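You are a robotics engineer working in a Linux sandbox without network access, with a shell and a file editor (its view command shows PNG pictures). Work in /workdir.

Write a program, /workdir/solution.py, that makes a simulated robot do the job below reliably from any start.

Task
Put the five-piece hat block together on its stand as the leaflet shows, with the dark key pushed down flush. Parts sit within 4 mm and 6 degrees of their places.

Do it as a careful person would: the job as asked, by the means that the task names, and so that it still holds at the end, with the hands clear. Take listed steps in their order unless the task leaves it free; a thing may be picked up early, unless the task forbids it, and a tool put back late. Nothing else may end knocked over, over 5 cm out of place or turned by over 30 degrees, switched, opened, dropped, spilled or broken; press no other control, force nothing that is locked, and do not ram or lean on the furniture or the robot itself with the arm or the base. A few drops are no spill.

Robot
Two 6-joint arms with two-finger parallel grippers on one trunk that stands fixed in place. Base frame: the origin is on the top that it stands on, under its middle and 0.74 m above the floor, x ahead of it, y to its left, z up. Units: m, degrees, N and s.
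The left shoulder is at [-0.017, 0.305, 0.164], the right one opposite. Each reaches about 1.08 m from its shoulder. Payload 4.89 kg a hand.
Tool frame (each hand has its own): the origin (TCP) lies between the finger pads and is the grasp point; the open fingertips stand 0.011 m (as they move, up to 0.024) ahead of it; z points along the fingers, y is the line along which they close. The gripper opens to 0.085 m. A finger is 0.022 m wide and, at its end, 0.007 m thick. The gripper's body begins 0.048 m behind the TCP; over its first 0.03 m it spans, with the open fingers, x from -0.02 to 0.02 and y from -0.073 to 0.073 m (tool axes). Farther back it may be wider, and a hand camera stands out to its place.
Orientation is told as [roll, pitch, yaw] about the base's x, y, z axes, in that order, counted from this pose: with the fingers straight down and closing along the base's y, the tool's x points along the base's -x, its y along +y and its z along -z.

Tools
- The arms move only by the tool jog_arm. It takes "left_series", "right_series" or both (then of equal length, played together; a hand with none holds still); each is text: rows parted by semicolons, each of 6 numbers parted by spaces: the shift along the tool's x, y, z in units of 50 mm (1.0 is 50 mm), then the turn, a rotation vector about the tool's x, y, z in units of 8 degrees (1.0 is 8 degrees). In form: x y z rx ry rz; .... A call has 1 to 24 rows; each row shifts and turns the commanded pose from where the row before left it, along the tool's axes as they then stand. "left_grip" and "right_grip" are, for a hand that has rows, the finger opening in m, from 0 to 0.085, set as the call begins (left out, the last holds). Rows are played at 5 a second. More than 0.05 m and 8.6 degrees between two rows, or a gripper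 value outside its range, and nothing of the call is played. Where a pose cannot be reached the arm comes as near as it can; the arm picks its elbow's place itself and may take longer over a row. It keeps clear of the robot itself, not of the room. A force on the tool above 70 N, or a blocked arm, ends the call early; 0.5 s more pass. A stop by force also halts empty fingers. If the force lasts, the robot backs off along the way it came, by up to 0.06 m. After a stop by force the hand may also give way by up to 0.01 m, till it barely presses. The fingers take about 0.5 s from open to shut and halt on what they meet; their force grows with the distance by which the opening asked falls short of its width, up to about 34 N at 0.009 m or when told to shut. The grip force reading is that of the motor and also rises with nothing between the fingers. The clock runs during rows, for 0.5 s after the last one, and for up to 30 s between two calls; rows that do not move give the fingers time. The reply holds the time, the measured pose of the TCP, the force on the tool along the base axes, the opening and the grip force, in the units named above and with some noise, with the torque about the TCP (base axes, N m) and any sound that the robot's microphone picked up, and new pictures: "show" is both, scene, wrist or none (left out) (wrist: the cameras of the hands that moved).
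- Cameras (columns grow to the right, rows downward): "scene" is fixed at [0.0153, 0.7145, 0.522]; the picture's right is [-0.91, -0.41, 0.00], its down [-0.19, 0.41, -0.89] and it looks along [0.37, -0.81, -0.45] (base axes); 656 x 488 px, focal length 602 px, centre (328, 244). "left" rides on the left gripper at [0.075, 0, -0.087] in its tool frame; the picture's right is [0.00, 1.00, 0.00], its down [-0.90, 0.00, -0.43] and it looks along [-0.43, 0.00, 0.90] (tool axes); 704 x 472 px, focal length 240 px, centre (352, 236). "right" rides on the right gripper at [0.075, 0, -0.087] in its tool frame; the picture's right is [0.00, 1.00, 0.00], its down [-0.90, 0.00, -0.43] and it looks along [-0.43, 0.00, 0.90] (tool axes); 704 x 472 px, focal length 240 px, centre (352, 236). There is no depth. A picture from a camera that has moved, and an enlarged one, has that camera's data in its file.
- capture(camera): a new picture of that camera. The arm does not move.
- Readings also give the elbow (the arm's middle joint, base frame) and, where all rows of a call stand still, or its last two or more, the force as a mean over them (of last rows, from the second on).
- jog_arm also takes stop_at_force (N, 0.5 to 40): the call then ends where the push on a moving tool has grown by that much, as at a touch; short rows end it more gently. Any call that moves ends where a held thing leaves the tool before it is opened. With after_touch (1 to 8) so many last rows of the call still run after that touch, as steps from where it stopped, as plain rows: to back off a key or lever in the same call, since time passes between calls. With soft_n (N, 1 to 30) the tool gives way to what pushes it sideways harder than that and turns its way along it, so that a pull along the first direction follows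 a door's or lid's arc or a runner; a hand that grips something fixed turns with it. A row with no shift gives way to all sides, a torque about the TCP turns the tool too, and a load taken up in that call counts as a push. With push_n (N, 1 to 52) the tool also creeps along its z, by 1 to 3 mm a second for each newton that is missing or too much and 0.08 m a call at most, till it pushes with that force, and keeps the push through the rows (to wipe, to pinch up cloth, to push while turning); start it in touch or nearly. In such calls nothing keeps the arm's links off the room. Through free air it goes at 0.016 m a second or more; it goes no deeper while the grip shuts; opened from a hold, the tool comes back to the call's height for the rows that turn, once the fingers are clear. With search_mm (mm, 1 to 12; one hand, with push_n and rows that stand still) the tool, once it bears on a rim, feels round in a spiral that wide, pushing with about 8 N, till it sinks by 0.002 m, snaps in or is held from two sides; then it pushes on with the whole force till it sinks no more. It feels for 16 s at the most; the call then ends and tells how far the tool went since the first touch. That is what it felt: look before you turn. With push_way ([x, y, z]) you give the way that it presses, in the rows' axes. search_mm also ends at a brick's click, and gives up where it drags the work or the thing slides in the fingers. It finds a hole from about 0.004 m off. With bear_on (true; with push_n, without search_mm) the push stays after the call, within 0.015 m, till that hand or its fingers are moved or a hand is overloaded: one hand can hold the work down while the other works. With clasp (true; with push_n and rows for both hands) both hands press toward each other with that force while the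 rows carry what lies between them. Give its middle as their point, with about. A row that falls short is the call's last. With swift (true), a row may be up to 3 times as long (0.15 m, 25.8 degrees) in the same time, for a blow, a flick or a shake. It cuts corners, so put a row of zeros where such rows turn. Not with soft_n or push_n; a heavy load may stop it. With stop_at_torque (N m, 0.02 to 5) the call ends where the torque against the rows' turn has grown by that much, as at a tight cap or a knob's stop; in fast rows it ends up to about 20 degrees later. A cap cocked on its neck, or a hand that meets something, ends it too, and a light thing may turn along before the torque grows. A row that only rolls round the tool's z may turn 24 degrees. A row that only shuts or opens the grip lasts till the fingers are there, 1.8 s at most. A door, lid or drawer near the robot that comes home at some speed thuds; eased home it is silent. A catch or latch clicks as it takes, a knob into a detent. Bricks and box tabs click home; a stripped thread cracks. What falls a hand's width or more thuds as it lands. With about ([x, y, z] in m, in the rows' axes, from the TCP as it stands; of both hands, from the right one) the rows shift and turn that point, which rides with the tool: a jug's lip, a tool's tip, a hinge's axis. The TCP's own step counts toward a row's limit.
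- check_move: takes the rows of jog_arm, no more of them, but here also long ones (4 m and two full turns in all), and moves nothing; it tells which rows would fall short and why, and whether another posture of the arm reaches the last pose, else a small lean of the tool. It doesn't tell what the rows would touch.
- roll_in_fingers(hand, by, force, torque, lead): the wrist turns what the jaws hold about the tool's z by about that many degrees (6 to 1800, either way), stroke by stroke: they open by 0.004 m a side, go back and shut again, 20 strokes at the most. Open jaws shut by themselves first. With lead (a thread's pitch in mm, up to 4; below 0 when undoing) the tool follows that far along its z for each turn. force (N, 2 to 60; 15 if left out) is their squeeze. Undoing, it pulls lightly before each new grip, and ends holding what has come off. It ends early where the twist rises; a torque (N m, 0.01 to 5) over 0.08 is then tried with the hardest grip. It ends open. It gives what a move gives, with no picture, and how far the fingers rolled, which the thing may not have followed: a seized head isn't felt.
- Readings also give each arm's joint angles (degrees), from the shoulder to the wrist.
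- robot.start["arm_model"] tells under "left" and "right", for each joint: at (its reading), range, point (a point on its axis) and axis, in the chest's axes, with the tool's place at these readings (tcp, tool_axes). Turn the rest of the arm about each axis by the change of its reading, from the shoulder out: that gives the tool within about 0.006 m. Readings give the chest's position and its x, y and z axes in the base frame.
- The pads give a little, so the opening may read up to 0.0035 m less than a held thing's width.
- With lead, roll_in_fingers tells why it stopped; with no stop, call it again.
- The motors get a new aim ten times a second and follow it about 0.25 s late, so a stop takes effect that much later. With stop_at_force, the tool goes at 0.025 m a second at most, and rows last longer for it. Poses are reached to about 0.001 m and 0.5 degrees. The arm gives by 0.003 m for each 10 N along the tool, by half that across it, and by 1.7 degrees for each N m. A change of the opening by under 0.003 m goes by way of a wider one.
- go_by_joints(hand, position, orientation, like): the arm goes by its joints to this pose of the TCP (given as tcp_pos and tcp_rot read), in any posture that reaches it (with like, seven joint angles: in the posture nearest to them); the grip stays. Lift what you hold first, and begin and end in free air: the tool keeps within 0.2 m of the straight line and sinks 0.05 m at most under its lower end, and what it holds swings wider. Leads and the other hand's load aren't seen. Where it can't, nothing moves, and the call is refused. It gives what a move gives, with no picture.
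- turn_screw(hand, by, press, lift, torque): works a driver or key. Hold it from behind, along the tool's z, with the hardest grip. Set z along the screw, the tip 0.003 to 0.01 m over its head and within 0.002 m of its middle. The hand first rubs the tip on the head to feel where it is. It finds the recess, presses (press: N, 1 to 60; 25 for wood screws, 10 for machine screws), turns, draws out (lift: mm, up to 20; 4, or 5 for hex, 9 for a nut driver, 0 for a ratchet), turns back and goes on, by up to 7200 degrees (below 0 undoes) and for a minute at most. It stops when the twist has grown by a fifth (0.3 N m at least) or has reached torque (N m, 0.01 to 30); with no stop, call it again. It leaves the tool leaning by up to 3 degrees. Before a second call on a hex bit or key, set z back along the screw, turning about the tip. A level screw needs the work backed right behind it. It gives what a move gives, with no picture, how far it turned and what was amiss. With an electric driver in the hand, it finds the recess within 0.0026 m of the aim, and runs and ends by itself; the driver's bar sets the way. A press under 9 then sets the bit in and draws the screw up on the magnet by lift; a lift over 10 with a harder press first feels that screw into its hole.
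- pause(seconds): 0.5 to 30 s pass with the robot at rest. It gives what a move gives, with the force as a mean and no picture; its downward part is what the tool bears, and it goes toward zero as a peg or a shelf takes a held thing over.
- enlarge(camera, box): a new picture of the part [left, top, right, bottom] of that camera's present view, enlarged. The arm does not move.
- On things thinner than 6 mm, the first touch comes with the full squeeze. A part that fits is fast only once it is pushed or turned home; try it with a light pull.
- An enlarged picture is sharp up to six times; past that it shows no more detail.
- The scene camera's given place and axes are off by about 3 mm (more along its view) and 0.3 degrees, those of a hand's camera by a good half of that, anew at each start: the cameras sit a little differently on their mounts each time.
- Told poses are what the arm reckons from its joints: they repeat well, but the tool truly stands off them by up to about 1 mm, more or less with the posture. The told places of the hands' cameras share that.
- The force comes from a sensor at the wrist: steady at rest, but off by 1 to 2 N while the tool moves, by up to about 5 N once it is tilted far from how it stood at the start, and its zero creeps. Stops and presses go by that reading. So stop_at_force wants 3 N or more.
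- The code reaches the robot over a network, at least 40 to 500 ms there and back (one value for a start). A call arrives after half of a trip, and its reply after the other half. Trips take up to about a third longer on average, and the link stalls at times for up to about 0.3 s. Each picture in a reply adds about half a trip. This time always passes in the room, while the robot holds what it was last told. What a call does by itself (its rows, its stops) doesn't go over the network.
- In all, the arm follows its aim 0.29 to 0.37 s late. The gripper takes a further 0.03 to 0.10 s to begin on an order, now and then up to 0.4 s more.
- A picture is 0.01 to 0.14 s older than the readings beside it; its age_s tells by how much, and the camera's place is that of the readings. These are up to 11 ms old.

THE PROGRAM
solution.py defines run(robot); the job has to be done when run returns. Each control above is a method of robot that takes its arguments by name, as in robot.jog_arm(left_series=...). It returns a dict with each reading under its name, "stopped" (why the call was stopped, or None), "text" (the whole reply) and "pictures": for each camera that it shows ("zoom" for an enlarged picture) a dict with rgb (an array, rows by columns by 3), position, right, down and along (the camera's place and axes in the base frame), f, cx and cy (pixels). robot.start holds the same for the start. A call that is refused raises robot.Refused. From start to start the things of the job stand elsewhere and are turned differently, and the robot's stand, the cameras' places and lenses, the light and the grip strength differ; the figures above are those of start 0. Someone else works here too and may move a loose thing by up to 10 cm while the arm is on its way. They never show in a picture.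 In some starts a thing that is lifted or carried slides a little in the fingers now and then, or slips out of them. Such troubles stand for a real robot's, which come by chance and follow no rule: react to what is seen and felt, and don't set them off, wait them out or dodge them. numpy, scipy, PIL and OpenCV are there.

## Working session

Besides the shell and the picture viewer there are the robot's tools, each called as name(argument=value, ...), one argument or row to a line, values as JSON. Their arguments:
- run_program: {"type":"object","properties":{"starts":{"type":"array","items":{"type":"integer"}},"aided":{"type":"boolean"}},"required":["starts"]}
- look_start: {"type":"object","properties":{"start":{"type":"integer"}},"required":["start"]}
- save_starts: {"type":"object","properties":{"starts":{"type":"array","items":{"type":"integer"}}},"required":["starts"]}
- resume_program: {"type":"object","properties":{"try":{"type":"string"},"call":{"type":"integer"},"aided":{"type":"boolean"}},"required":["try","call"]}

Start 0 reads:
time: 0.0
left_tcp_pos: [0.4742, -0.0203, 0.2952]
left_tcp_rot: [0.0, 0.1, 0.0]
left_contact_force: [0.0, 0.0, 0.0]
left_moment: [0.0, 0.0, 0.0]
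left_width: 0.0853
left_grasp_force: 0.0
left_joint angles: [33.9, 13.6, 0.0, 82.2, 95.7, 90.0, 33.9]
left_elbow: [0.139, 0.3579, 0.5769]
right_tcp_pos: [0.6532, -0.2817, 0.2716]
right_tcp_rot: [0.0, 0.0, 0.0]
right_contact_force: [0.0, 0.0, 0.0]
right_moment: [0.0, 0.0, 0.0]
right_width: 0.0853
right_grasp_force: 0.1
right_joint angles: [0.4, 14.6, 0.0, 84.4, 99.0, 90.0, 0.4]
right_elbow: [0.167, -0.412, 0.575]
chest position: [0.0, -0.0001, 0.1641]
chest axes: [[1.0, 0.0, 0.0], [0.0, 1.0, 0.0], [0.0, 0.0, 1.0]]
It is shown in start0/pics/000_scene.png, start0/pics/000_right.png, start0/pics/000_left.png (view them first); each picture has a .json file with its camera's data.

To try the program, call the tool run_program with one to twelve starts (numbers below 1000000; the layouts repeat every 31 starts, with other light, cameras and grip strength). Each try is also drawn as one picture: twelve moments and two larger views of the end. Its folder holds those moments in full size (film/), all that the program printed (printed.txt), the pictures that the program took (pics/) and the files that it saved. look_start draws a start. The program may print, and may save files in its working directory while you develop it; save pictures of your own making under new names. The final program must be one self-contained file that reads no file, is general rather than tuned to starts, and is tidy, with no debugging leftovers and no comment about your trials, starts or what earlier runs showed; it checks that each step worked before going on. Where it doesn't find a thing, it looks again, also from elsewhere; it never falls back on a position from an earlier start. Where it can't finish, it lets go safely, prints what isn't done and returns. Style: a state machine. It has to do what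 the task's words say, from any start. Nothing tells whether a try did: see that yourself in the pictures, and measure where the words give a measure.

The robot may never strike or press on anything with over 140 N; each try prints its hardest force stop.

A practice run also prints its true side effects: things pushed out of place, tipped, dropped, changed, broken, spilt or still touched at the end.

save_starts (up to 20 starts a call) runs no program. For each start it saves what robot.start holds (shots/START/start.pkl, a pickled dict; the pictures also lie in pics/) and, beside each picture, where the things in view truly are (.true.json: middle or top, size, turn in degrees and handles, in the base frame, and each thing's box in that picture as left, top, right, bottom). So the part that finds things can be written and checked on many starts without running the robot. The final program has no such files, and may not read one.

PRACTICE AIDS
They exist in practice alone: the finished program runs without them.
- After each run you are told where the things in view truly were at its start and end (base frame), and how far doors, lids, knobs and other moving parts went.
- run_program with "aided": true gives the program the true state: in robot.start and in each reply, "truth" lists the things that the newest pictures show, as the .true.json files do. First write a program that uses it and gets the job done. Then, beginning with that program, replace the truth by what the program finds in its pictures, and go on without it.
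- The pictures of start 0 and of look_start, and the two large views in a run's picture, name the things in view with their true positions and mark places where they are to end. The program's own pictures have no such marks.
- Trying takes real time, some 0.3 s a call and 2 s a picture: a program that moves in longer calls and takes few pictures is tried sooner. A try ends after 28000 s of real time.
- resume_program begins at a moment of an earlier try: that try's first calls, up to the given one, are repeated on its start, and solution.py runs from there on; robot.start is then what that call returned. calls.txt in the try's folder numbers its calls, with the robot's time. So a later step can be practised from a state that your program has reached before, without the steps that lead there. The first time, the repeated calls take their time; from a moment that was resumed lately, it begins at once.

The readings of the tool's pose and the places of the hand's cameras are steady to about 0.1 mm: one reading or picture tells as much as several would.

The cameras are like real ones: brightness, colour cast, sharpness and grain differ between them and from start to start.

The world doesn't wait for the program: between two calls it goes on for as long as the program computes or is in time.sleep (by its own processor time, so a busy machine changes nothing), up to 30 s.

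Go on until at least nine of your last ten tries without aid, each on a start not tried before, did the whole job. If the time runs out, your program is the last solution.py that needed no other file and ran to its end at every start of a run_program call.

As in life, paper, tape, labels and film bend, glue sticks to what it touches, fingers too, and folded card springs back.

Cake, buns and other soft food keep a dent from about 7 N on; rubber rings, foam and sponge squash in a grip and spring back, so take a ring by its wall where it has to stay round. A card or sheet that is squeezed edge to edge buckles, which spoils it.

```bash
cd /workdir; ls -laR . | head -60; cat start0/pics/*.json
```

```text
.:
total 16
drwxr-xr-x  4 agent agent 4096 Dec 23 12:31 .
drwxr-xr-x 22 root  root  4096 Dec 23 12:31 ..
drwxr-xr-x  2 agent agent 4096 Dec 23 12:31 pics
drwxr-xr-x  3 agent agent 4096 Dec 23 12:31 start0

./pics:
total 8
drwxr-xr-x 2 agent agent 4096 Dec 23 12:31 .
drwxr-xr-x 4 agent agent 4096 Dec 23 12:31 ..

./start0:
total 12
drwxr-xr-x 3 agent agent 4096 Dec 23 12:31 .
drwxr-xr-x 4 agent agent 4096 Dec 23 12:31 ..
drwxr-xr-x 2 agent agent 4096 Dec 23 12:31 pics

./start0/pics:
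total 1312
drwxr-xr-x 2 agent agent   4096 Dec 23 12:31 .
drwxr-xr-x 3 agent agent   4096 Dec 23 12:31 ..
-rw-r--r-- 1 agent agent    193 Jan  1  1970 000_left.json
-rw-r--r-- 1 agent agent 455405 Jan  1  1970 000_left.png
-rw-r--r-- 1 agent agent    195 Jan  1  1970 000_right.json
-rw-r--r-- 1 agent agent 403665 Jan  1  1970 000_right.png
-rw-r--r-- 1 agent agent    197 Jan  1  1970 000_scene.json
-rw-r--r-- 1 agent agent 458604 Jan  1  1970 000_scene.png
{"position": [0.398, -0.0209, 0.3834], "right": [0.0006, 1.0, 0.0021], "down": [0.903, -0.0015, 0.4295], "along": [0.4295, 0.0016, -0.903], "f": 240.0, "cx": 352.0, "cy": 236.0, "age_s": 0.048}{"position": [0.5787, -0.2817, 0.3587], "right": [0.0003, 1.0, 0.0016], "down": [0.9026, -0.0009, 0.4306], "along": [0.4306, 0.0012, -0.9026], "f": 240.0, "cx": 352.0, "cy": 236.0, "age_s": 0.03}{"position": [0.0153, 0.7145, 0.522], "right": [-0.9103, -0.4139, 0.0], "down": [-0.186, 0.4089, -0.8934], "along": [0.3698, -0.8133, -0.4492], "f": 602.0, "cx": 328.0, "cy": 244.0, "age_s": 0.092}
```

View /workdir/start0/pics/000_scene.png

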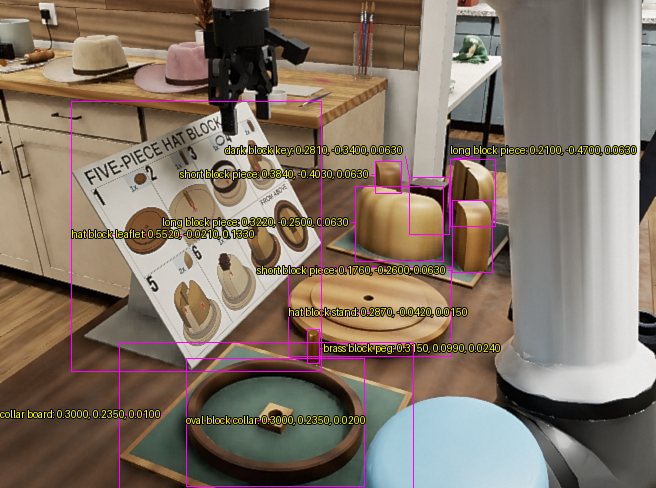

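View /workdir/start0/pics/000_right.png

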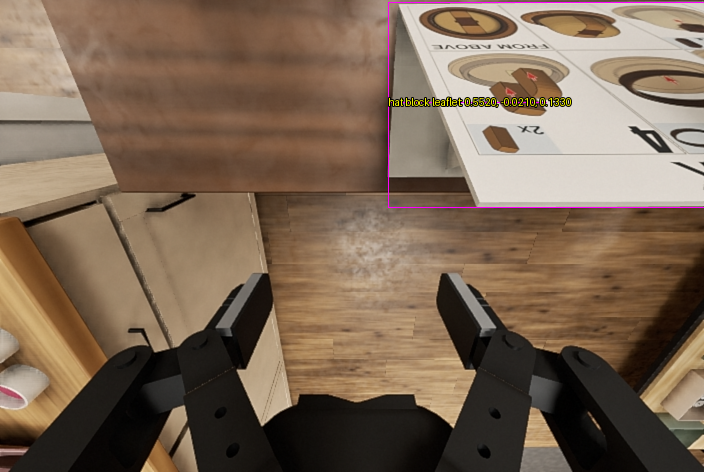

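View /workdir/start0/pics/000_left.png

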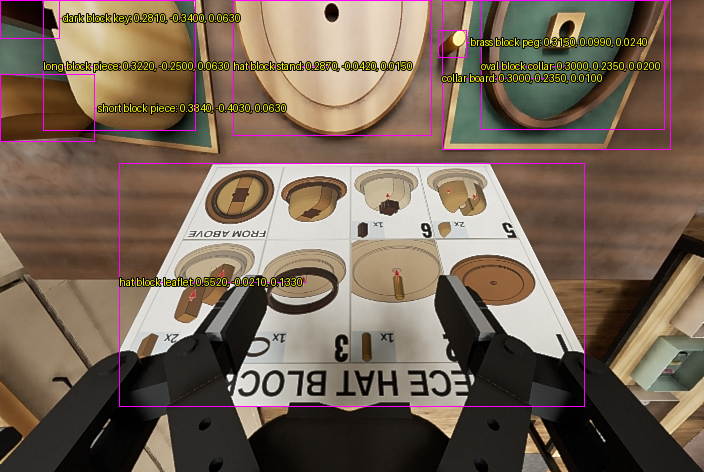

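save_starts(
  starts=[0,1,2,3,4,5,6,7,8,9,10,11,12,13,14,15,16,17,18,19],
)

```text
shots/0: start.pkl, pics/000_scene.true.json, pics/000_right.true.json, pics/000_left.true.json
shots/1: start.pkl, pics/000_scene.true.json, pics/000_right.true.json, pics/000_left.true.json
shots/2: start.pkl, pics/000_scene.true.json, pics/000_right.true.json, pics/000_left.true.json
shots/3: start.pkl, pics/000_scene.true.json, pics/000_right.true.json, pics/000_left.true.json
shots/4: start.pkl, pics/000_scene.true.json, pics/000_right.true.json, pics/000_left.true.json
shots/5: start.pkl, pics/000_scene.true.json, pics/000_right.true.json, pics/000_left.true.json
shots/6: start.pkl, pics/000_scene.true.json, pics/000_right.true.json, pics/000_left.true.json
shots/7: start.pkl, pics/000_scene.true.json, pics/000_right.true.json, pics/000_left.true.json
shots/8: start.pkl, pics/000_scene.true.json, pics/000_right.true.json, pics/000_left.true.json
shots/9: start.pkl, pics/000_scene.true.json, pics/000_right.true.json, pics/000_left.true.json
shots/10: start.pkl, pics/000_scene.true.json, pics/000_right.true.json, pics/000_left.true.json
shots/11: start.pkl, pics/000_scene.true.json, pics/000_right.true.json, pics/000_left.true.json
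shots/12: start.pkl, pics/000_scene.true.json, pics/000_right.true.json, pics/000_left.true.json
shots/13: start.pkl, pics/000_scene.true.json, pics/000_right.true.json, pics/000_left.true.json
shots/14: start.pkl, pics/000_scene.true.json, pics/000_right.true.json, pics/000_left.true.json
shots/15: start.pkl, pics/000_scene.true.json, pics/000_right.true.json, pics/000_left.true.json
shots/16: start.pkl, pics/000_scene.true.json, pics/000_right.true.json, pics/000_left.true.json
shots/17: start.pkl, pics/000_scene.true.json, pics/000_right.true.json, pics/000_left.true.json
shots/18: start.pkl, pics/000_scene.true.json, pics/000_right.true.json, pics/000_left.true.json
shots/19: start.pkl, pics/000_scene.true.json, pics/000_right.true.json, pics/000_left.true.json
```

```bash
cd /workdir; ls -R shots | head -30; ls pics | head; nproc; free -g; python3 -V; python3 -c "import cv2, scipy, numpy; print(cv2.__version__, scipy.__version__, numpy.__version__)"; pip list 2>/dev/null
```

```text
shots:
0
1
10
11
12
13
14
15
16
17
18
19
2
3
4
5
6
7
8
9

shots/0:
pics
start.pkl

shots/0/pics:
000_left.json
000_left.png
000_left.true.json
2
               total        used        free      shared  buff/cache   available
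Mem:               3           0           3           0           0           3
Swap:              0           0           0
Python 3.13.15
4.12.0 1.16.1 2.3.5
```

save_starts(
  starts=[20,21,22,23,24,25,26,27,28,29,30],
)

```text
shots/20: start.pkl, pics/000_scene.true.json, pics/000_right.true.json, pics/000_left.true.json
shots/21: start.pkl, pics/000_scene.true.json, pics/000_right.true.json, pics/000_left.true.json
shots/22: start.pkl, pics/000_scene.true.json, pics/000_right.true.json, pics/000_left.true.json
shots/23: start.pkl, pics/000_scene.true.json, pics/000_right.true.json, pics/000_left.true.json
shots/24: start.pkl, pics/000_scene.true.json, pics/000_right.true.json, pics/000_left.true.json
shots/25: start.pkl, pics/000_scene.true.json, pics/000_right.true.json, pics/000_left.true.json
shots/26: start.pkl, pics/000_scene.true.json, pics/000_right.true.json, pics/000_left.true.json
shots/27: start.pkl, pics/000_scene.true.json, pics/000_right.true.json, pics/000_left.true.json
shots/28: start.pkl, pics/000_scene.true.json, pics/000_right.true.json, pics/000_left.true.json
shots/29: start.pkl, pics/000_scene.true.json, pics/000_right.true.json, pics/000_left.true.json
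shots/30: start.pkl, pics/000_scene.true.json, pics/000_right.true.json, pics/000_left.true.json
```

```bash
cd /workdir; cat > tab.py <<'E'
import json,pickle
for s in range(31):
    th={}
    for c in ['scene','left','right']:
        for t in json.load(open(f'shots/{s}/pics/000_{c}.true.json'))['things']:
            th[(t['name'],tuple(t['centre']))]=t
    d=pickle.load(open(f'shots/{s}/start.pkl','rb'))
    print('---',s,d['left_tcp_pos'],d['left_tcp_rot'],d['right_tcp_pos'],d['right_tcp_rot'],d['chest position'],d['pictures']['scene']['position'],d['pictures']['scene']['f'],d['pictures']['left']['f'])
    for k,t in th.items(): print('   ',t['name'].replace('block ','').replace('hat ',''),t['centre'],t['size'],t['yaw'])
E
python3 tab.py | head -180
```

```text
--- 0 [0.4742, -0.0203, 0.2952] [0.0, 0.1, 0.0] [0.6532, -0.2817, 0.2716] [0.0, 0.0, 0.0] [0.0, -0.0001, 0.1641] [0.0153 0.7145 0.522 ] 602.0 240.0
    stand [0.287, -0.042, 0.015] [0.228, 0.256, 0.03] -90.0
    oval collar [0.3, 0.235, 0.02] [0.186, 0.214, 0.024] -90.0
    brass peg [0.315, 0.099, 0.024] [0.016, 0.016, 0.048] 69.0
    long piece [0.21, -0.47, 0.063] [0.058, 0.18, 0.11] -150.0
    short piece [0.384, -0.403, 0.063] [0.043, 0.062, 0.11] 32.0
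    long piece [0.322, -0.25, 0.063] [0.058, 0.18, 0.11] 83.0
    short piece [0.176, -0.26, 0.063] [0.043, 0.062, 0.11] 34.0
    dark key [0.281, -0.34, 0.063] [0.054, 0.063, 0.11] -97.0
    leaflet [0.552, -0.021, 0.133] [0.42, 0.193, 0.265] -90.0
    collar board [0.3, 0.235, 0.01] [0.24, 0.27, 0.02] -90.0
--- 1 [0.5476, 0.1223, 0.2625] [0.0, -0.1, -0.1] [0.5969, -0.3983, 0.3299] [-0.1, 0.0, 0.0] [-0.0, 0.0, 0.164] [-0.0217 -0.7812  0.7053] 565.0 240.0
    stand [0.345, 0.06, 0.015] [0.228, 0.256, 0.03] -90.0
    oval collar [0.289, 0.331, 0.02] [0.186, 0.214, 0.024] -42.0
    brass peg [0.468, 0.203, 0.024] [0.016, 0.016, 0.048] 151.0
    long piece [0.416, -0.331, 0.063] [0.058, 0.18, 0.11] 5.0
    short piece [0.201, -0.32, 0.063] [0.043, 0.062, 0.11] -53.0
    long piece [0.325, -0.137, 0.063] [0.058, 0.18, 0.11] -105.0
    short piece [0.315, -0.298, 0.063] [0.043, 0.062, 0.11] -27.0
    leaflet [0.6, 0.06, 0.133] [0.42, 0.193, 0.265] -90.0
    collar board [0.35, 0.335, 0.01] [0.24, 0.27, 0.02] -90.0
--- 2 [0.5767, 0.303, 0.2765] [0.0, 0.0, 0.0] [0.5495, -0.2265, 0.2921] [0.0, 0.0, 0.1] [0.0, -0.0002, 0.164] [-0.2801  0.9231  0.929 ] 670.4 240.0
    stand [0.352, 0.064, 0.015] [0.228, 0.256, 0.03] -92.0
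    oval collar [0.36, 0.396, 0.02] [0.186, 0.214, 0.024] -89.0
    brass peg [0.362, 0.219, 0.032] [0.016, 0.016, 0.048] 166.0
    long piece [0.335, -0.336, 0.063] [0.058, 0.18, 0.11] 88.0
    short piece [0.372, -0.253, 0.063] [0.043, 0.062, 0.11] 104.0
    long piece [0.237, -0.144, 0.063] [0.058, 0.18, 0.11] 90.0
    short piece [0.432, -0.113, 0.063] [0.043, 0.062, 0.11] -2.0
    dark key [0.097, 0.032, 0.032] [0.054, 0.063, 0.11] 174.0
    leaflet [0.6, 0.06, 0.133] [0.42, 0.193, 0.265] -90.0
    piece board [0.35, -0.235, 0.004] [0.28, 0.29, 0.008] -90.0
    collar board [0.345, 0.336, 0.01] [0.24, 0.27, 0.02] -91.0
--- 3 [0.5395, 0.1525, 0.2818] [0.0, 0.1, 0.0] [0.4966, -0.2604, 0.3381] [0.1, 0.0, 0.0] [-0.0001, 0.0002, 0.1637] [-0.0474  0.0313  1.1161] 573.1 240.0
    stand [0.208, 0.06, 0.015] [0.228, 0.256, 0.03] 94.0
    oval collar [0.35, 0.335, 0.02] [0.186, 0.214, 0.024] -90.0
    brass peg [0.425, 0.175, 0.024] [0.016, 0.016, 0.048] 53.0
    long piece [0.405, -0.406, 0.061] [0.058, 0.18, 0.11] 52.0
    short piece [0.559, -0.245, 0.055] [0.043, 0.062, 0.11] 61.0
    long piece [0.208, -0.299, 0.063] [0.058, 0.18, 0.11] 143.0
    short piece [0.16, -0.16, 0.055] [0.043, 0.062, 0.11] 88.0
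    dark key [0.374, -0.153, 0.063] [0.054, 0.063, 0.11] 19.0
    leaflet [0.6, 0.06, 0.133] [0.42, 0.193, 0.265] -90.0
    piece board [0.35, -0.235, 0.004] [0.28, 0.29, 0.008] -90.0
    collar board [0.35, 0.335, 0.01] [0.24, 0.27, 0.02] -90.0
--- 4 [0.6403, 0.0947, 0.2549] [0.0, 0.0, 0.0] [0.5995, -0.3806, 0.2586] [-0.2, -0.2, 0.0] [-0.0001, 0.0001, 0.1641] [-0.1392  0.1753  1.4608] 621.4 240.0
    stand [0.295, 0.01, 0.015] [0.228, 0.256, 0.03] -90.0
    oval collar [0.252, 0.316, 0.02] [0.186, 0.214, 0.024] -7.0
    brass peg [0.178, 0.17, 0.032] [0.016, 0.016, 0.048] -120.0
    long piece [0.365, -0.419, 0.063] [0.058, 0.18, 0.11] -132.0
    short piece [0.092, -0.115, 0.055] [0.043, 0.062, 0.11] 45.0
    long piece [0.399, -0.259, 0.063] [0.058, 0.18, 0.11] -83.0
    short piece [0.012, -0.217, 0.055] [0.043, 0.062, 0.11] 171.0
    dark key [0.195, -0.323, 0.063] [0.054, 0.063, 0.11] -113.0
    leaflet [0.55, 0.01, 0.133] [0.42, 0.193, 0.265] -90.0
    piece board [0.3, -0.285, 0.004] [0.28, 0.29, 0.008] -90.0
--- 5 [0.5511, 0.104, 0.2887] [-0.1, 0.0, 0.0] [0.35, -0.3209, 0.2501] [0.0, 0.0, 0.0] [-0.0001, -0.0, 0.164] [-0.131  -0.0212  1.1561] 614.2 240.0
    stand [0.345, -0.002, 0.015] [0.228, 0.256, 0.03] -86.0
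    oval collar [0.307, 0.327, 0.02] [0.186, 0.214, 0.024] 41.0
    brass peg [0.474, 0.149, 0.024] [0.016, 0.016, 0.048] 62.0
    long piece [0.373, -0.448, 0.061] [0.058, 0.18, 0.11] -12.0
    short piece [0.465, -0.399, 0.063] [0.043, 0.062, 0.11] -172.0
    long piece [0.4, -0.262, 0.063] [0.058, 0.18, 0.11] -101.0
    short piece [0.14, -0.194, 0.055] [0.043, 0.062, 0.11] -18.0
    dark key [0.217, -0.321, 0.063] [0.054, 0.063, 0.11] 37.0
    leaflet [0.6, 0.01, 0.133] [0.42, 0.193, 0.265] -90.0
    piece board [0.35, -0.285, 0.004] [0.28, 0.29, 0.008] -90.0
    collar board [0.35, 0.285, 0.01] [0.24, 0.27, 0.02] -90.0
--- 6 [0.4846, 0.2815, 0.3398] [0.0, 0.0, -0.1] [0.5431, -0.141, 0.2869] [0.0, 0.0, -0.1] [-0.0001, 0.0, 0.1642] [-0.0249  0.0625  1.0976] 643.4 240.0
    stand [0.295, 0.11, 0.015] [0.228, 0.256, 0.03] -90.0
    oval collar [0.281, 0.376, 0.02] [0.186, 0.214, 0.024] -86.0
    brass peg [0.281, 0.376, 0.032] [0.016, 0.016, 0.048] -86.0
    long piece [0.174, -0.206, 0.063] [0.058, 0.18, 0.11] 168.0
    short piece [0.482, -0.239, 0.055] [0.043, 0.062, 0.11] -98.0
    long piece [0.346, -0.416, 0.029] [0.058, 0.18, 0.11] -175.0
    short piece [0.301, -0.196, 0.063] [0.043, 0.062, 0.11] 152.0
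    dark key [0.106, -0.02, 0.055] [0.054, 0.063, 0.11] 151.0
    leaflet [0.558, 0.083, 0.133] [0.42, 0.193, 0.265] -90.0
    piece board [0.3, -0.185, 0.004] [0.28, 0.29, 0.008] -90.0
    collar board [0.281, 0.376, 0.01] [0.24, 0.27, 0.02] -86.0
--- 7 [0.5373, 0.162, 0.3257] [0.0, 0.0, 0.0] [0.5722, -0.3016, 0.2588] [0.1, 0.1, -0.1] [0.0001, 0.0001, 0.1642] [-0.0432 -0.0481  1.0524] 564.6 240.0
    stand [0.352, 0.053, 0.015] [0.228, 0.256, 0.03] -91.0
    oval collar [0.35, 0.335, 0.02] [0.186, 0.214, 0.024] -90.0
    brass peg [0.342, 0.197, 0.024] [0.016, 0.016, 0.048] 128.0
    long piece [0.474, -0.25, 0.063] [0.058, 0.18, 0.11] 75.0
    short piece [0.339, -0.233, 0.063] [0.043, 0.062, 0.11] -152.0
    long piece [0.38, -0.14, 0.063] [0.058, 0.18, 0.11] 90.0
    short piece [0.23, -0.151, 0.063] [0.043, 0.062, 0.11] -93.0
    dark key [0.23, -0.243, 0.04] [0.054, 0.063, 0.11] -55.0
    leaflet [0.6, 0.06, 0.133] [0.42, 0.193, 0.265] -90.0
    piece board [0.35, -0.235, 0.004] [0.28, 0.29, 0.008] -90.0
    collar board [0.35, 0.335, 0.01] [0.24, 0.27, 0.02] -90.0
--- 8 [0.5464, 0.1284, 0.3235] [0.0, 0.0, 0.0] [0.3026, -0.2437, 0.3018] [0.1, 0.0, 0.0] [0.0, 0.0, 0.164] [0.0257 0.1233 1.1539] 644.0 240.0
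    stand [0.339, -0.002, 0.015] [0.228, 0.256, 0.03] -90.0
    oval collar [0.302, 0.319, 0.02] [0.186, 0.214, 0.024] 156.0
    brass peg [0.406, 0.141, 0.024] [0.016, 0.016, 0.048] 53.0
    long piece [0.328, -0.48, 0.059] [0.058, 0.18, 0.11] -62.0
    short piece [0.544, -0.322, 0.022] [0.043, 0.062, 0.11] -81.0
    long piece [0.198, -0.18, 0.063] [0.058, 0.18, 0.11] -103.0
    short piece [0.153, -0.28, 0.059] [0.043, 0.062, 0.11] 62.0
    dark key [0.286, -0.301, 0.063] [0.054, 0.063, 0.11] 40.0
    leaflet [0.6, 0.01, 0.133] [0.42, 0.193, 0.265] -90.0
    piece board [0.326, -0.305, 0.004] [0.28, 0.29, 0.008] -92.0
    collar board [0.343, 0.294, 0.01] [0.24, 0.27, 0.02] -87.0
--- 9 [0.5822, 0.2386, 0.3197] [0.0, 0.0, -0.1] [0.5589, -0.2029, 0.3213] [0.0, 0.1, -0.1] [0.0001, -0.0001, 0.164] [0.0233 0.7625 0.7173] 558.6 240.0
    stand [0.356, 0.044, 0.015] [0.228, 0.256, 0.03] -90.0
    oval collar [0.345, 0.336, 0.02] [0.186, 0.214, 0.024] -93.0
    brass peg [0.303, 0.189, 0.008] [0.016, 0.016, 0.048] -3.0
    long piece [0.326, -0.406, 0.06] [0.058, 0.18, 0.11] -31.0
    short piece [0.575, -0.268, 0.055] [0.043, 0.062, 0.11] -101.0
    long piece [0.38, -0.14, 0.063] [0.058, 0.18, 0.11] 90.0
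    short piece [0.148, -0.087, 0.055] [0.043, 0.062, 0.11] -120.0
    dark key [0.384, -0.247, 0.063] [0.054, 0.063, 0.11] -91.0
    leaflet [0.61, 0.047, 0.133] [0.42, 0.193, 0.265] -90.0
    piece board [0.35, -0.235, 0.004] [0.28, 0.29, 0.008] -90.0
    collar board [0.345, 0.336, 0.01] [0.24, 0.27, 0.02] -93.0
--- 10 [0.6193, 0.2844, 0.3032] [0.0, 0.0, 0.0] [0.5379, -0.1603, 0.2814] [0.0, 0.1, 0.0] [0.0002, -0.0001, 0.164] [-0.07   -0.6737  0.6856] 670.4 240.0
    stand [0.341, 0.073, 0.015] [0.228, 0.256, 0.03] -88.0
    oval collar [0.321, 0.342, 0.02] [0.186, 0.214, 0.024] -89.0
    long piece [0.28, -0.342, 0.063] [0.058, 0.18, 0.11] 78.0
    short piece [0.444, -0.214, 0.063] [0.043, 0.062, 0.11] -49.0
    long piece [0.345, -0.135, 0.063] [0.058, 0.18, 0.11] 95.0
    short piece [0.159, -0.244, 0.06] [0.043, 0.062, 0.11] 75.0
    dark key [0.18, -0.127, 0.063] [0.054, 0.063, 0.11] 13.0
    leaflet [0.605, 0.066, 0.133] [0.42, 0.193, 0.265] -89.0
    piece board [0.324, -0.232, 0.004] [0.28, 0.29, 0.008] -85.0
    collar board [0.321, 0.342, 0.01] [0.24, 0.27, 0.02] -89.0
--- 11 [0.536, 0.166, 0.3193] [0.0, 0.0, 0.0] [0.5974, -0.3547, 0.2517] [0.0, 0.0, 0.0] [0.0002, -0.0, 0.164] [0.026  0.146  1.0868] 585.7 240.0
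    stand [0.345, 0.06, 0.015] [0.228, 0.256, 0.03] -90.0
    oval collar [0.35, 0.335, 0.02] [0.186, 0.214, 0.024] -90.0
    brass peg [0.275, 0.202, 0.024] [0.016, 0.016, 0.048] -126.0
    long piece [0.324, -0.341, 0.063] [0.058, 0.18, 0.11] 54.0
    short piece [0.466, -0.213, 0.063] [0.043, 0.062, 0.11] -24.0
    long piece [0.354, -0.128, 0.063] [0.058, 0.18, 0.11] 93.0
    short piece [0.196, -0.217, 0.063] [0.043, 0.062, 0.11] -150.0
    dark key [0.142, -0.116, 0.058] [0.054, 0.063, 0.11] 32.0
    leaflet [0.607, 0.076, 0.133] [0.42, 0.193, 0.265] -91.0
    piece board [0.329, -0.224, 0.004] [0.28, 0.29, 0.008] -87.0
    collar board [0.35, 0.335, 0.01] [0.24, 0.27, 0.02] -90.0
--- 12 [0.5224, 0.2049, 0.2741] [0.0, -0.1, 0.0] [0.4957, -0.2625, 0.3146] [0.0, 0.0, 0.0] [-0.0001, 0.0, 0.164] [-0.257   1.0303  0.8765] 670.4 240.0
    stand [0.327, 0.051, 0.015] [0.228, 0.256, 0.03] -90.0
    oval collar [0.35, 0.335, 0.02] [0.186, 0.214, 0.024] -90.0
    brass peg [0.317, 0.201, 0.024] [0.016, 0.016, 0.048] -127.0
    long piece [0.341, -0.395, 0.062] [0.058, 0.18, 0.11] 38.0
    short piece [0.144, -0.152, 0.055] [0.043, 0.062, 0.11] -130.0
    long piece [0.384, -0.139, 0.063] [0.058, 0.18, 0.11] 90.0
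    short piece [0.457, -0.232, 0.063] [0.043, 0.062, 0.11] 52.0
    dark key [0.173, -0.273, 0.055] [0.054, 0.063, 0.11] 65.0
    leaflet [0.61, 0.038, 0.133] [0.42, 0.193, 0.265] -90.0
    piece board [0.359, -0.233, 0.004] [0.28, 0.29, 0.008] -90.0
    collar board [0.35, 0.335, 0.01] [0.24, 0.27, 0.02] -90.0
--- 13 [0.5423, 0.1423, 0.2703] [0.0, 0.0, -0.1] [0.5253, -0.3316, 0.3546] [0.0, 0.0, 0.0] [0.0, 0.0, 0.164] [-0.0069 -0.7882  0.7621] 670.4 240.0
    stand [0.279, 0.006, 0.015] [0.228, 0.256, 0.03] -95.0
    oval collar [0.276, 0.278, 0.02] [0.186, 0.214, 0.024] -96.0
    brass peg [0.276, 0.278, 0.032] [0.016, 0.016, 0.048] -96.0
    long piece [0.373, -0.449, 0.061] [0.058, 0.18, 0.11] 55.0
    short piece [0.391, -0.223, 0.063] [0.043, 0.062, 0.11] -126.0
    long piece [0.297, -0.253, 0.063] [0.058, 0.18, 0.11] -7.0
    short piece [0.21, -0.352, 0.063] [0.043, 0.062, 0.11] 162.0
    leaflet [0.559, -0.017, 0.133] [0.42, 0.193, 0.265] -89.0
    collar board [0.276, 0.278, 0.01] [0.24, 0.27, 0.02] -96.0
    piece board [0.3, -0.285, 0.004] [0.28, 0.29, 0.008] -90.0
--- 14 [0.4904, 0.2729, 0.2667] [0.0, 0.0, 0.0] [0.515, -0.2215, 0.2873] [0.0, 0.0, 0.0] [0.0001, 0.0, 0.1639] [-0.092   0.0864  1.1476] 668.8 240.0
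    stand [0.301, 0.099, 0.015] [0.228, 0.256, 0.03] -91.0
    oval collar [0.29, 0.392, 0.02] [0.186, 0.214, 0.024] -91.0
    brass peg [0.35, 0.249, 0.024] [0.016, 0.016, 0.048] -120.0
    long piece [0.398, -0.367, 0.058] [0.058, 0.18, 0.11] -78.0
    short piece [0.511, -0.203, 0.022] [0.043, 0.062, 0.11] -89.0
    long piece [0.202, -0.076, 0.063] [0.058, 0.18, 0.11] -99.0
    short piece [0.041, -0.175, 0.055] [0.043, 0.062, 0.11] 4.0
    dark key [0.273, -0.409, 0.027] [0.054, 0.063, 0.11] -75.0
    leaflet [0.551, 0.103, 0.133] [0.42, 0.193, 0.265] -90.0
    collar board [0.29, 0.392, 0.01] [0.24, 0.27, 0.02] -91.0
    piece board [0.3, -0.185, 0.004] [0.28, 0.29, 0.008] -90.0
--- 15 [0.5483, 0.1193, 0.3347] [-0.1, -0.1, 0.0] [0.6112, -0.4043, 0.2569] [-0.1, 0.1, 0.0] [-0.0, -0.0, 0.1639] [-0.5952  1.0913  1.2554] 670.4 240.0
    stand [0.337, 0.053, 0.015] [0.228, 0.256, 0.03] -101.0
    oval collar [0.35, 0.385, 0.02] [0.186, 0.214, 0.024] -96.0
    brass peg [0.29, 0.216, 0.032] [0.016, 0.016, 0.048] 146.0
    long piece [0.337, -0.38, 0.063] [0.058, 0.18, 0.11] 57.0
    short piece [0.588, -0.22, 0.055] [0.043, 0.062, 0.11] -98.0Traceback (most recent call last):
  File "/workdir/tab.py", line 8, in <module>
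    print('---',s,d['left_tcp_pos'],d['left_tcp_rot'],d['right_tcp_pos'],d['right_tcp_rot'],d['chest position'],d['pictures']['scene']['position'],d['pictures']['scene']['f'],d['pictures']['left']['f'])
    ~~~~~^^^^^^^^^^^^^^^^^^^^^^^^^^^^^^^^^^^^^^^^^^^^^^^^^^^^^^^^^^^^^^^^^^^^^^^^^^^^^^^^^^^^^^^^^^^^^^^^^^^^^^^^^^^^^^^^^^^^^^^^^^^^^^^^^^^^^^^^^^^^^^^^^^^^^^^^^^^^^^^^^^^^^^^^^^^^^^^^^^^^^^^^^^^^^^^^^
BrokenPipeError: [Errno 32] Broken pipe
```

```bash
cd /workdir; mkdir -p v; python3 -c "
import cv2,numpy as np
ims=[cv2.imread(f'shots/{s}/pics/000_scene.png') for s in range(12)]
print([i.shape for i in ims])
ims=[cv2.resize(i,(656,488)) for i in ims]
cv2.imwrite('v/m.png',np.vstack([np.hstack(ims[i*3:i*3+3]) for i in range(4)]))
"
```

```text
[(488, 656, 3), (488, 656, 3), (488, 656, 3), (488, 656, 3), (488, 656, 3), (488, 656, 3), (488, 656, 3), (488, 656, 3), (488, 656, 3), (488, 656, 3), (488, 656, 3), (488, 656, 3)]
```

View /workdir/v/m.png

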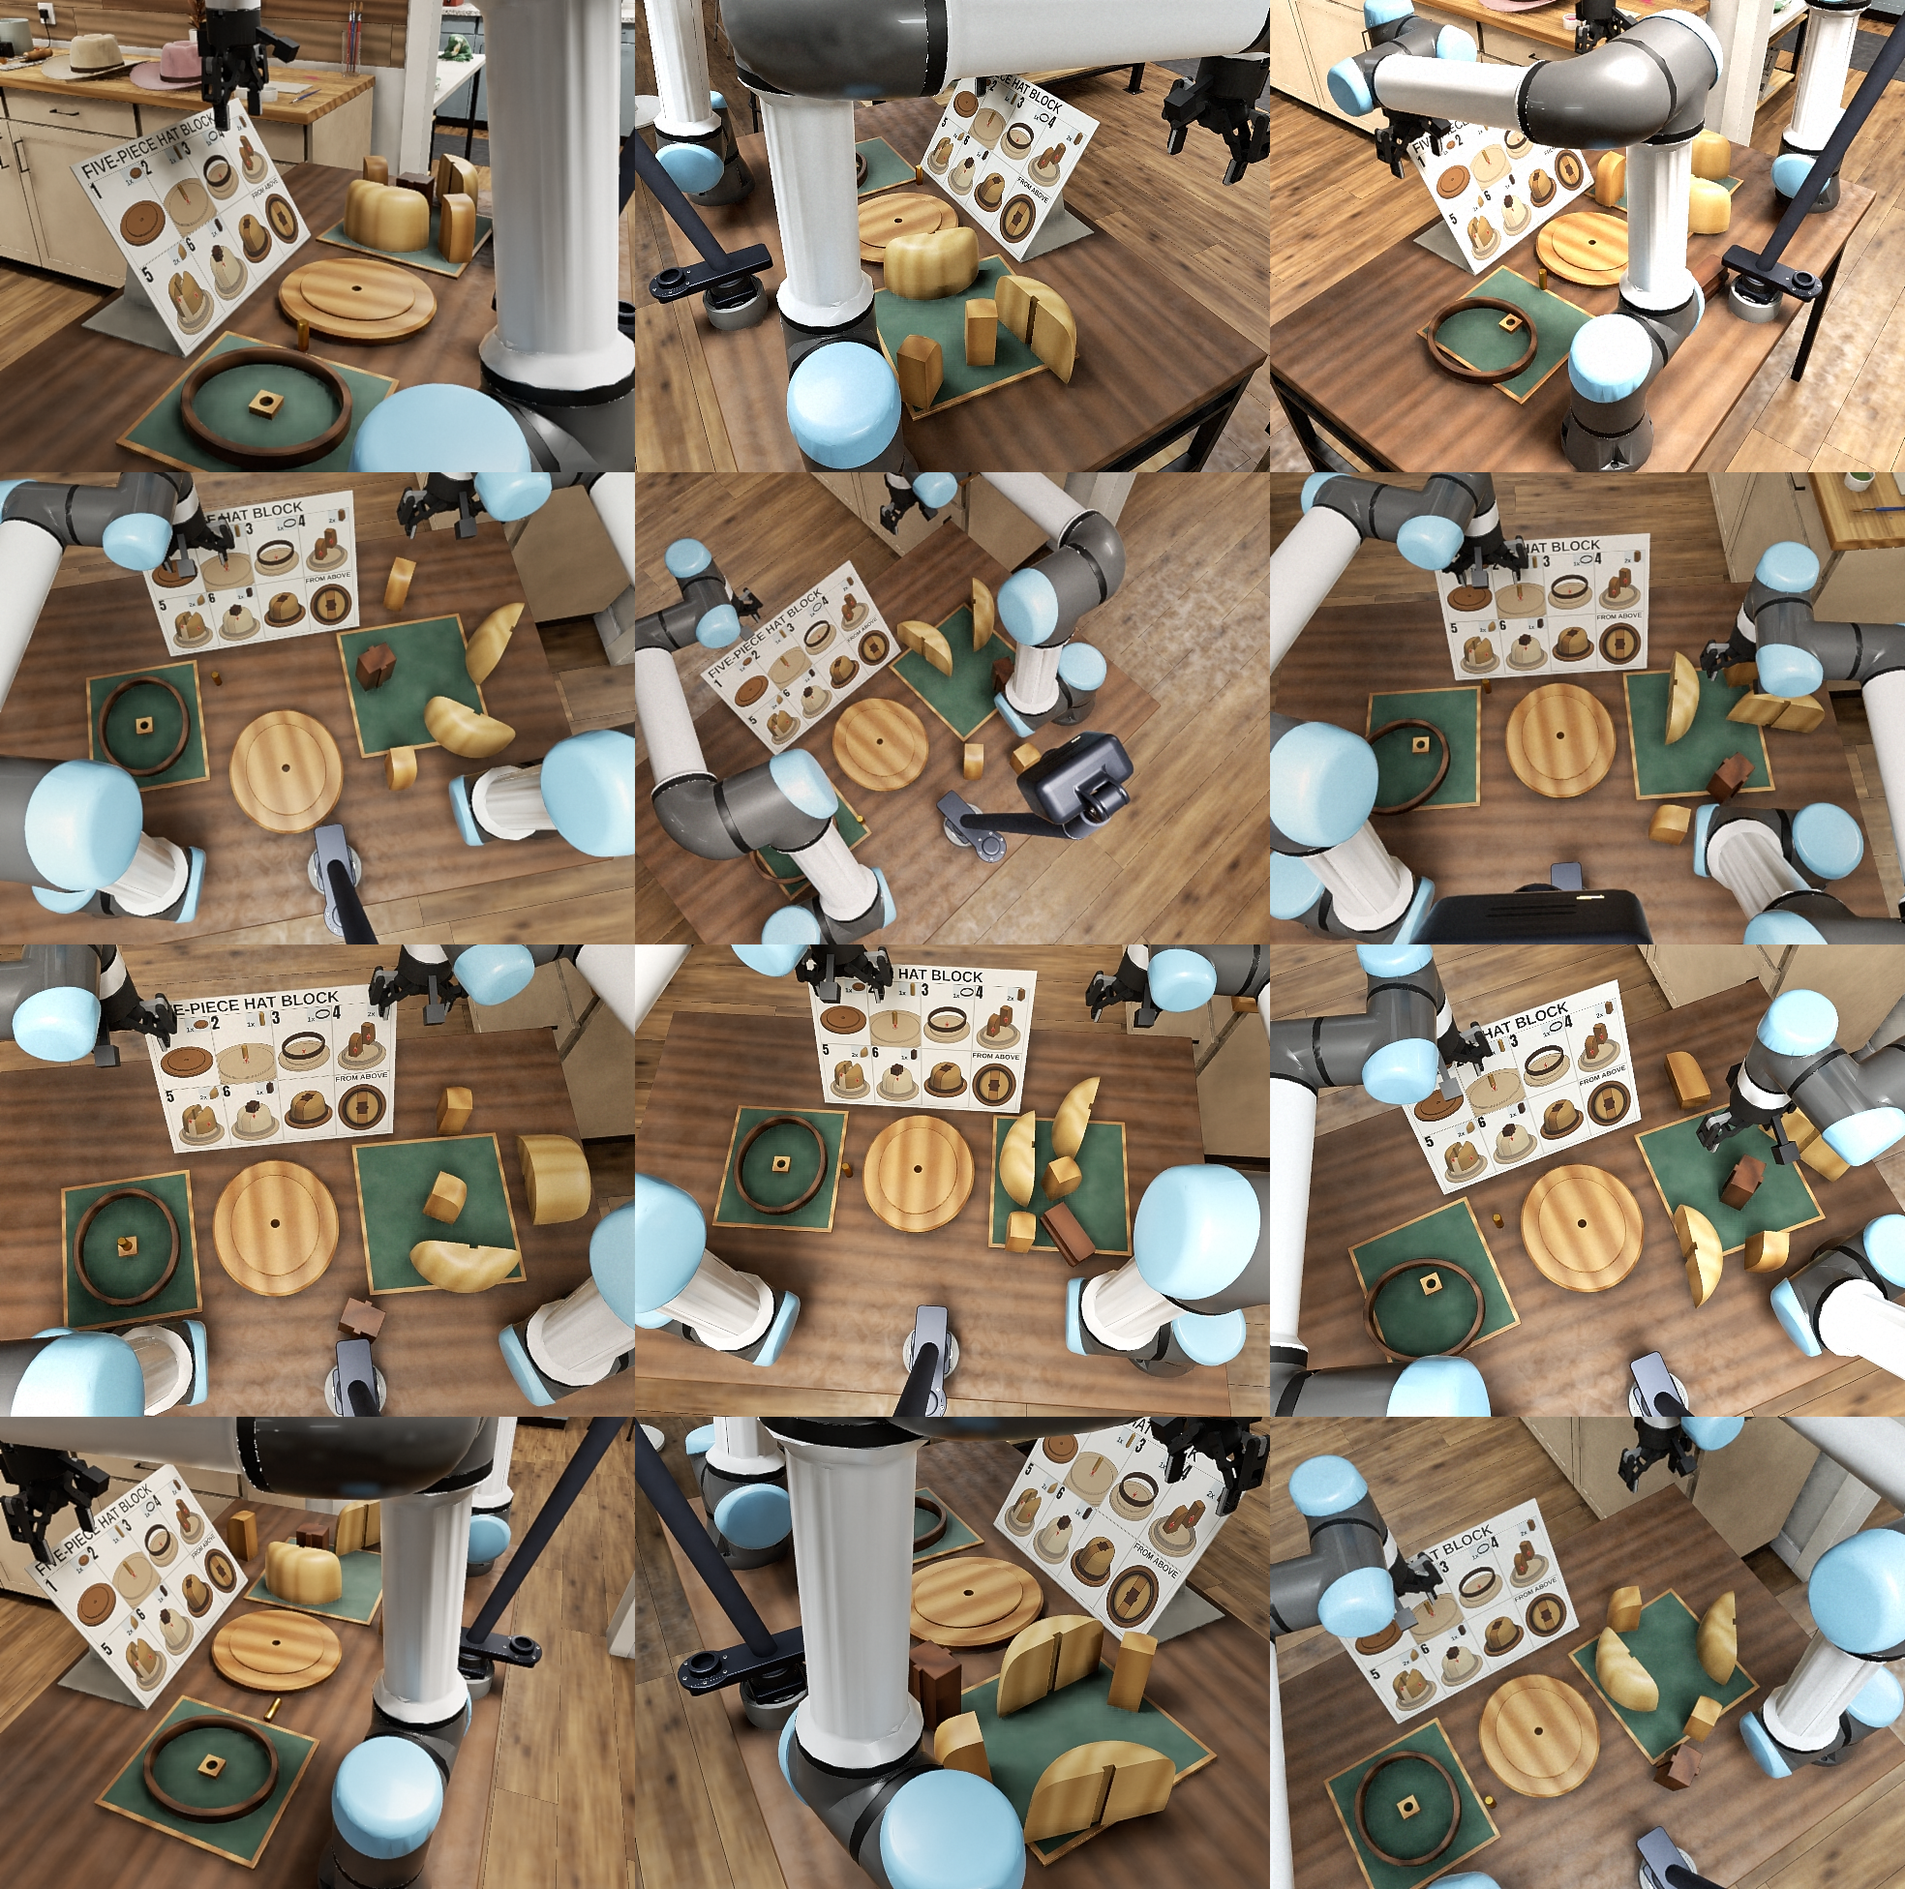

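```bash
cd /workdir; cat > tab.py <<'E'
import json,pickle
for s in range(31):
    th={}
    for c in ['scene','left','right']:
        for t in json.load(open(f'shots/{s}/pics/000_{c}.true.json'))['things']:
            th[(t['name'],tuple(t['centre']))]=t
    out=[]
    for k,t in th.items():
        n={'hat block stand':'ST','oval block collar':'CO','brass block peg':'PEG','long block piece':'L','short block piece':'S','dark block key':'K','hat block leaflet':'lf','collar board':'cb','piece board':'pb'}.get(t['name'],t['name'])
        if n in('lf','cb','pb'): continue
        c=t['centre']
        ex={a:b for a,b in t.items() if a not in('name','centre','size','yaw','tilt','foot_top_z','box')}
        out.append(f"{n}({c[0]*1000:.0f},{c[1]*1000:.0f},{c[2]*1000:.0f};{t['yaw']:.0f}"+(f" T{t['tilt']}" if t['tilt'] else '')+(f" {ex}" if ex else '')+")")
    print(s,' '.join(out))
E
python3 tab.py
```

```text
0 ST(287,-42,15;-90) CO(300,235,20;-90) PEG(315,99,24;69) L(210,-470,63;-150) S(384,-403,63;32) L(322,-250,63;83) S(176,-260,63;34) K(281,-340,63;-97)
1 ST(345,60,15;-90) CO(289,331,20;-42) PEG(468,203,24;151) L(416,-331,63;5) S(201,-320,63;-53) L(325,-137,63;-105) S(315,-298,63;-27)
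2 ST(352,64,15;-92) CO(360,396,20;-89) PEG(362,219,32;166) L(335,-336,63;88) S(372,-253,63;104) L(237,-144,63;90) S(432,-113,63;-2) K(97,32,32;174 T90) block piece board(350,-235,4;-90)
3 ST(208,60,15;94) CO(350,335,20;-90) PEG(425,175,24;53) L(405,-406,61;52 T4) S(559,-245,55;61) L(208,-299,63;143) S(160,-160,55;88) K(374,-153,63;19) block piece board(350,-235,4;-90)
4 ST(295,10,15;-90) CO(252,316,20;-7) PEG(178,170,32;-120) L(365,-419,63;-132) S(92,-115,55;45) L(399,-259,63;-83) S(12,-217,55;171) K(195,-323,63;-113) block piece board(300,-285,4;-90)
5 ST(345,-2,15;-86) CO(307,327,20;41) PEG(474,149,24;62) L(373,-448,61;-12 T5) S(465,-399,63;-172) L(400,-262,63;-101) S(140,-194,55;-18) K(217,-321,63;37) block piece board(350,-285,4;-90)
6 ST(295,110,15;-90) CO(281,376,20;-86) PEG(281,376,32;-86) L(174,-206,63;168) S(482,-239,55;-98) L(346,-416,29;-175 T90) S(301,-196,63;152) K(106,-20,55;151) block piece board(300,-185,4;-90)
7 ST(352,53,15;-91) CO(350,335,20;-90) PEG(342,197,24;128) L(474,-250,63;75) S(339,-233,63;-152) L(380,-140,63;90) S(230,-151,63;-93) K(230,-243,40;-55 T90) block piece board(350,-235,4;-90)
8 ST(339,-2,15;-90) CO(302,319,20;156) PEG(406,141,24;53) L(328,-480,59;-62 T7) S(544,-322,22;-81 T90) L(198,-180,63;-103) S(153,-280,59;62 T9) K(286,-301,63;40) block piece board(326,-305,4;-92)
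9 ST(356,44,15;-90) CO(345,336,20;-93) PEG(303,189,8;-3 T90) L(326,-406,60;-31 T5) S(575,-268,55;-101) L(380,-140,63;90) S(148,-87,55;-120) K(384,-247,63;-91) block piece board(350,-235,4;-90)
10 ST(341,73,15;-88) CO(321,342,20;-89) L(280,-342,63;78) S(444,-214,63;-49) L(345,-135,63;95) S(159,-244,60;75 T11) K(180,-127,63;13) block piece board(324,-232,4;-85)
11 ST(345,60,15;-90) CO(350,335,20;-90) PEG(275,202,24;-126) L(324,-341,63;54) S(466,-213,63;-24) L(354,-128,63;93) S(196,-217,63;-150) K(142,-116,58;32 T10) block piece board(329,-224,4;-87)
12 ST(327,51,15;-90) CO(350,335,20;-90) PEG(317,201,24;-127) L(341,-395,62;38 T4) S(144,-152,55;-130) L(384,-139,63;90) S(457,-232,63;52) K(173,-273,55;65) block piece board(359,-233,4;-90)
13 ST(279,6,15;-95) CO(276,278,20;-96) PEG(276,278,32;-96) L(373,-449,61;55 T5) S(391,-223,63;-126) L(297,-253,63;-7) S(210,-352,63;162) block piece board(300,-285,4;-90)
14 ST(301,99,15;-91) CO(290,392,20;-91) PEG(350,249,24;-120) L(398,-367,58;-78 T7) S(511,-203,22;-89 T90) L(202,-76,63;-99) S(41,-175,55;4) K(273,-409,27;-75 T90) block piece board(300,-185,4;-90)
15 ST(337,53,15;-101) CO(350,385,20;-96) PEG(290,216,32;146) L(337,-380,63;57) S(588,-220,55;-98) L(325,-160,63;95) S(124,-249,22;-3 T90) K(384,-255,63;116) block piece board(332,-252,4;-92)
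16 ST(244,63,15;-91) CO(292,398,20;-170) PEG(418,169,24;-160) L(340,-399,61;137 T4) S(415,-228,63;-156) L(330,-140,63;90) S(20,-160,55;42) K(334,-242,63;-79) block piece board(300,-235,4;-90)
17 ST(338,64,15;-90) CO(320,373,20;-161) PEG(270,204,24;5) L(287,-404,61;164 T4) S(622,-214,55;-151) L(330,-148,63;50) S(192,-124,63;-7) K(450,-335,63;-8) block piece board(322,-238,4;-93)
18 ST(324,-33,15;-92) CO(322,232,20;-95) PEG(322,232,32;-95) L(308,-466,63;-171) S(218,-269,63;-89) L(320,-199,63;90) S(464,-407,63;-164) K(388,-310,63;153) block piece board(350,-335,4;-90)
19 ST(315,62,15;-93) CO(337,336,20;-96) PEG(337,336,32;-96) L(331,-368,63;77) S(247,-244,63;104) L(371,-139,63;92) S(123,-158,55;-112) K(221,-153,63;-98) block piece board(344,-235,4;-88)
20 ST(358,62,15;-88) CO(327,343,20;-97) PEG(349,196,17;160 T64) L(303,-370,63;-65) S(457,-347,63;-6) L(273,-115,63;98) S(455,-224,63;-65) K(333,-221,63;157) block piece board(343,-238,4;-91)
21 ST(276,110,15;-88) CO(300,385,20;-90) PEG(224,252,24;-140) L(280,-234,63;-175) S(305,-397,55;-158) L(334,-66,63;86) S(163,-201,63;-36) K(568,-190,55;67) block piece board(304,-156,4;-93)
22 ST(290,68,15;-93) CO(295,340,20;-89) PEG(230,193,8;-20 T90) L(362,-389,62;-16 T5) S(512,-216,55;84) L(330,-140,63;90) S(62,-173,55;-89) K(186,-108,63;-161)
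23 ST(270,50,15;85) CO(334,322,20;-89) PEG(334,322,32;-89) L(359,-352,63;-74) S(450,-235,63;-90) L(380,-140,63;90) S(188,-332,61;109 T13) K(225,-163,63;-85) block piece board(350,-235,4;-90)
24 ST(345,10,15;-90) CO(319,346,20;160) PEG(292,143,8;171 T90) L(384,-364,63;-1) S(563,-299,55;171) L(362,-173,63;89) S(302,-287,63;-78) K(194,-182,63;-117) block piece board(330,-267,4;-91)
25 ST(295,3,15;-97) CO(300,285,20;-90) PEG(300,285,32;-90) L(360,-467,60;-161 T4) S(227,-285,63;10) L(330,-190,63;90) S(191,-194,63;139) K(300,-285,63;-90)
26 ST(332,52,15;-90) CO(350,335,20;-90) PEG(436,195,24;96) L(259,-313,63;-73) S(306,-197,63;-43) L(516,-334,63;83) S(123,-158,55;-168) K(397,-156,63;57) block piece board(390,-229,4;-86)
27 ST(319,59,15;-83) CO(350,335,20;-90) PEG(350,335,32;-90) L(395,-398,61;-1 T4) S(138,-105,22;68 T90) L(380,-140,63;90) S(370,-240,63;-36) K(149,-290,32;-95 T90) block piece board(350,-235,4;-90)
28 ST(289,54,15;4) CO(333,336,20;-86) PEG(333,336,32;-86) L(344,-442,55;93) S(213,-325,63;-53) L(371,-151,63;87) S(203,-238,63;-44) K(546,-217,55;57) block piece board(335,-244,4;-93)
29 ST(345,-40,15;-90) CO(350,235,20;-90) PEG(327,104,24;-149) L(385,-502,59;-139 T5) S(646,-287,55;68) L(366,-216,63;91) S(206,-234,63;-6) K(338,-312,63;-89) block piece board(338,-312,4;-89)
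30 ST(295,60,15;-90) CO(263,363,20;-79) PEG(237,202,24;29) L(329,-393,62;175 T4) S(57,-127,55;10) L(411,-227,63;-82) S(221,-200,63;-167) K(164,-107,63;126) block piece board(300,-235,4;-90)
```

look_start(
  start=6,
)

```text
time: 0.0
left_tcp_pos: [0.4846, 0.2815, 0.3398]
left_tcp_rot: [0.0, 0.0, -0.1]
left_contact_force: [0.0, 0.0, 0.0]
left_moment: [0.0, 0.0, 0.0]
left_width: 0.0852
left_grasp_force: 0.1
left_joint angles: [0.6, -8.9, 0.0, 99.2, 90.3, 90.0, 0.5]
left_elbow: [-0.0062, 0.414, 0.5838]
right_tcp_pos: [0.5431, -0.141, 0.2869]
right_tcp_rot: [0.0, 0.0, -0.1]
right_contact_force: [0.0, 0.0, 0.0]
right_moment: [0.0, 0.0, 0.0]
right_width: 0.0852
right_grasp_force: 0.1
right_joint angles: [16.1, 7.2, 0.0, 91.1, 98.3, 90.0, 16.2]
right_elbow: [0.1101, -0.3979, 0.586]
chest position: [-0.0001, 0.0, 0.1642]
chest axes: [[1.0, 0.0, 0.0], [0.0, 1.0, 0.0], [0.0, 0.0, 1.0]]
pictures: runs/003_start6/pics/000_scene.png, runs/003_start6/pics/000_right.png, runs/003_start6/pics/000_left.png
```

View /workdir/runs/003_start6/pics/000_scene.png

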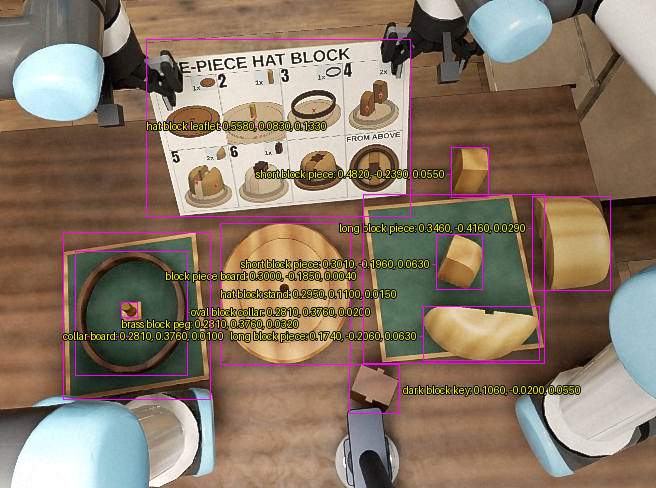

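```bash
cd /workdir; python3 -c "
import cv2,numpy as np
ims=[cv2.imread(f'shots/{s}/pics/000_scene.png') for s in range(12,31)]
ims=[cv2.resize(i,(492,366),interpolation=cv2.INTER_AREA) for i in ims]
for i,im in enumerate(ims): cv2.putText(im,str(i+12),(5,25),0,0.9,(0,0,255),2)
ims.append(ims[0]*0)
cv2.imwrite('v/m.png',np.vstack([np.hstack(ims[i*4:i*4+4]) for i in range(5)]))
"
```

```text
(no output)
```

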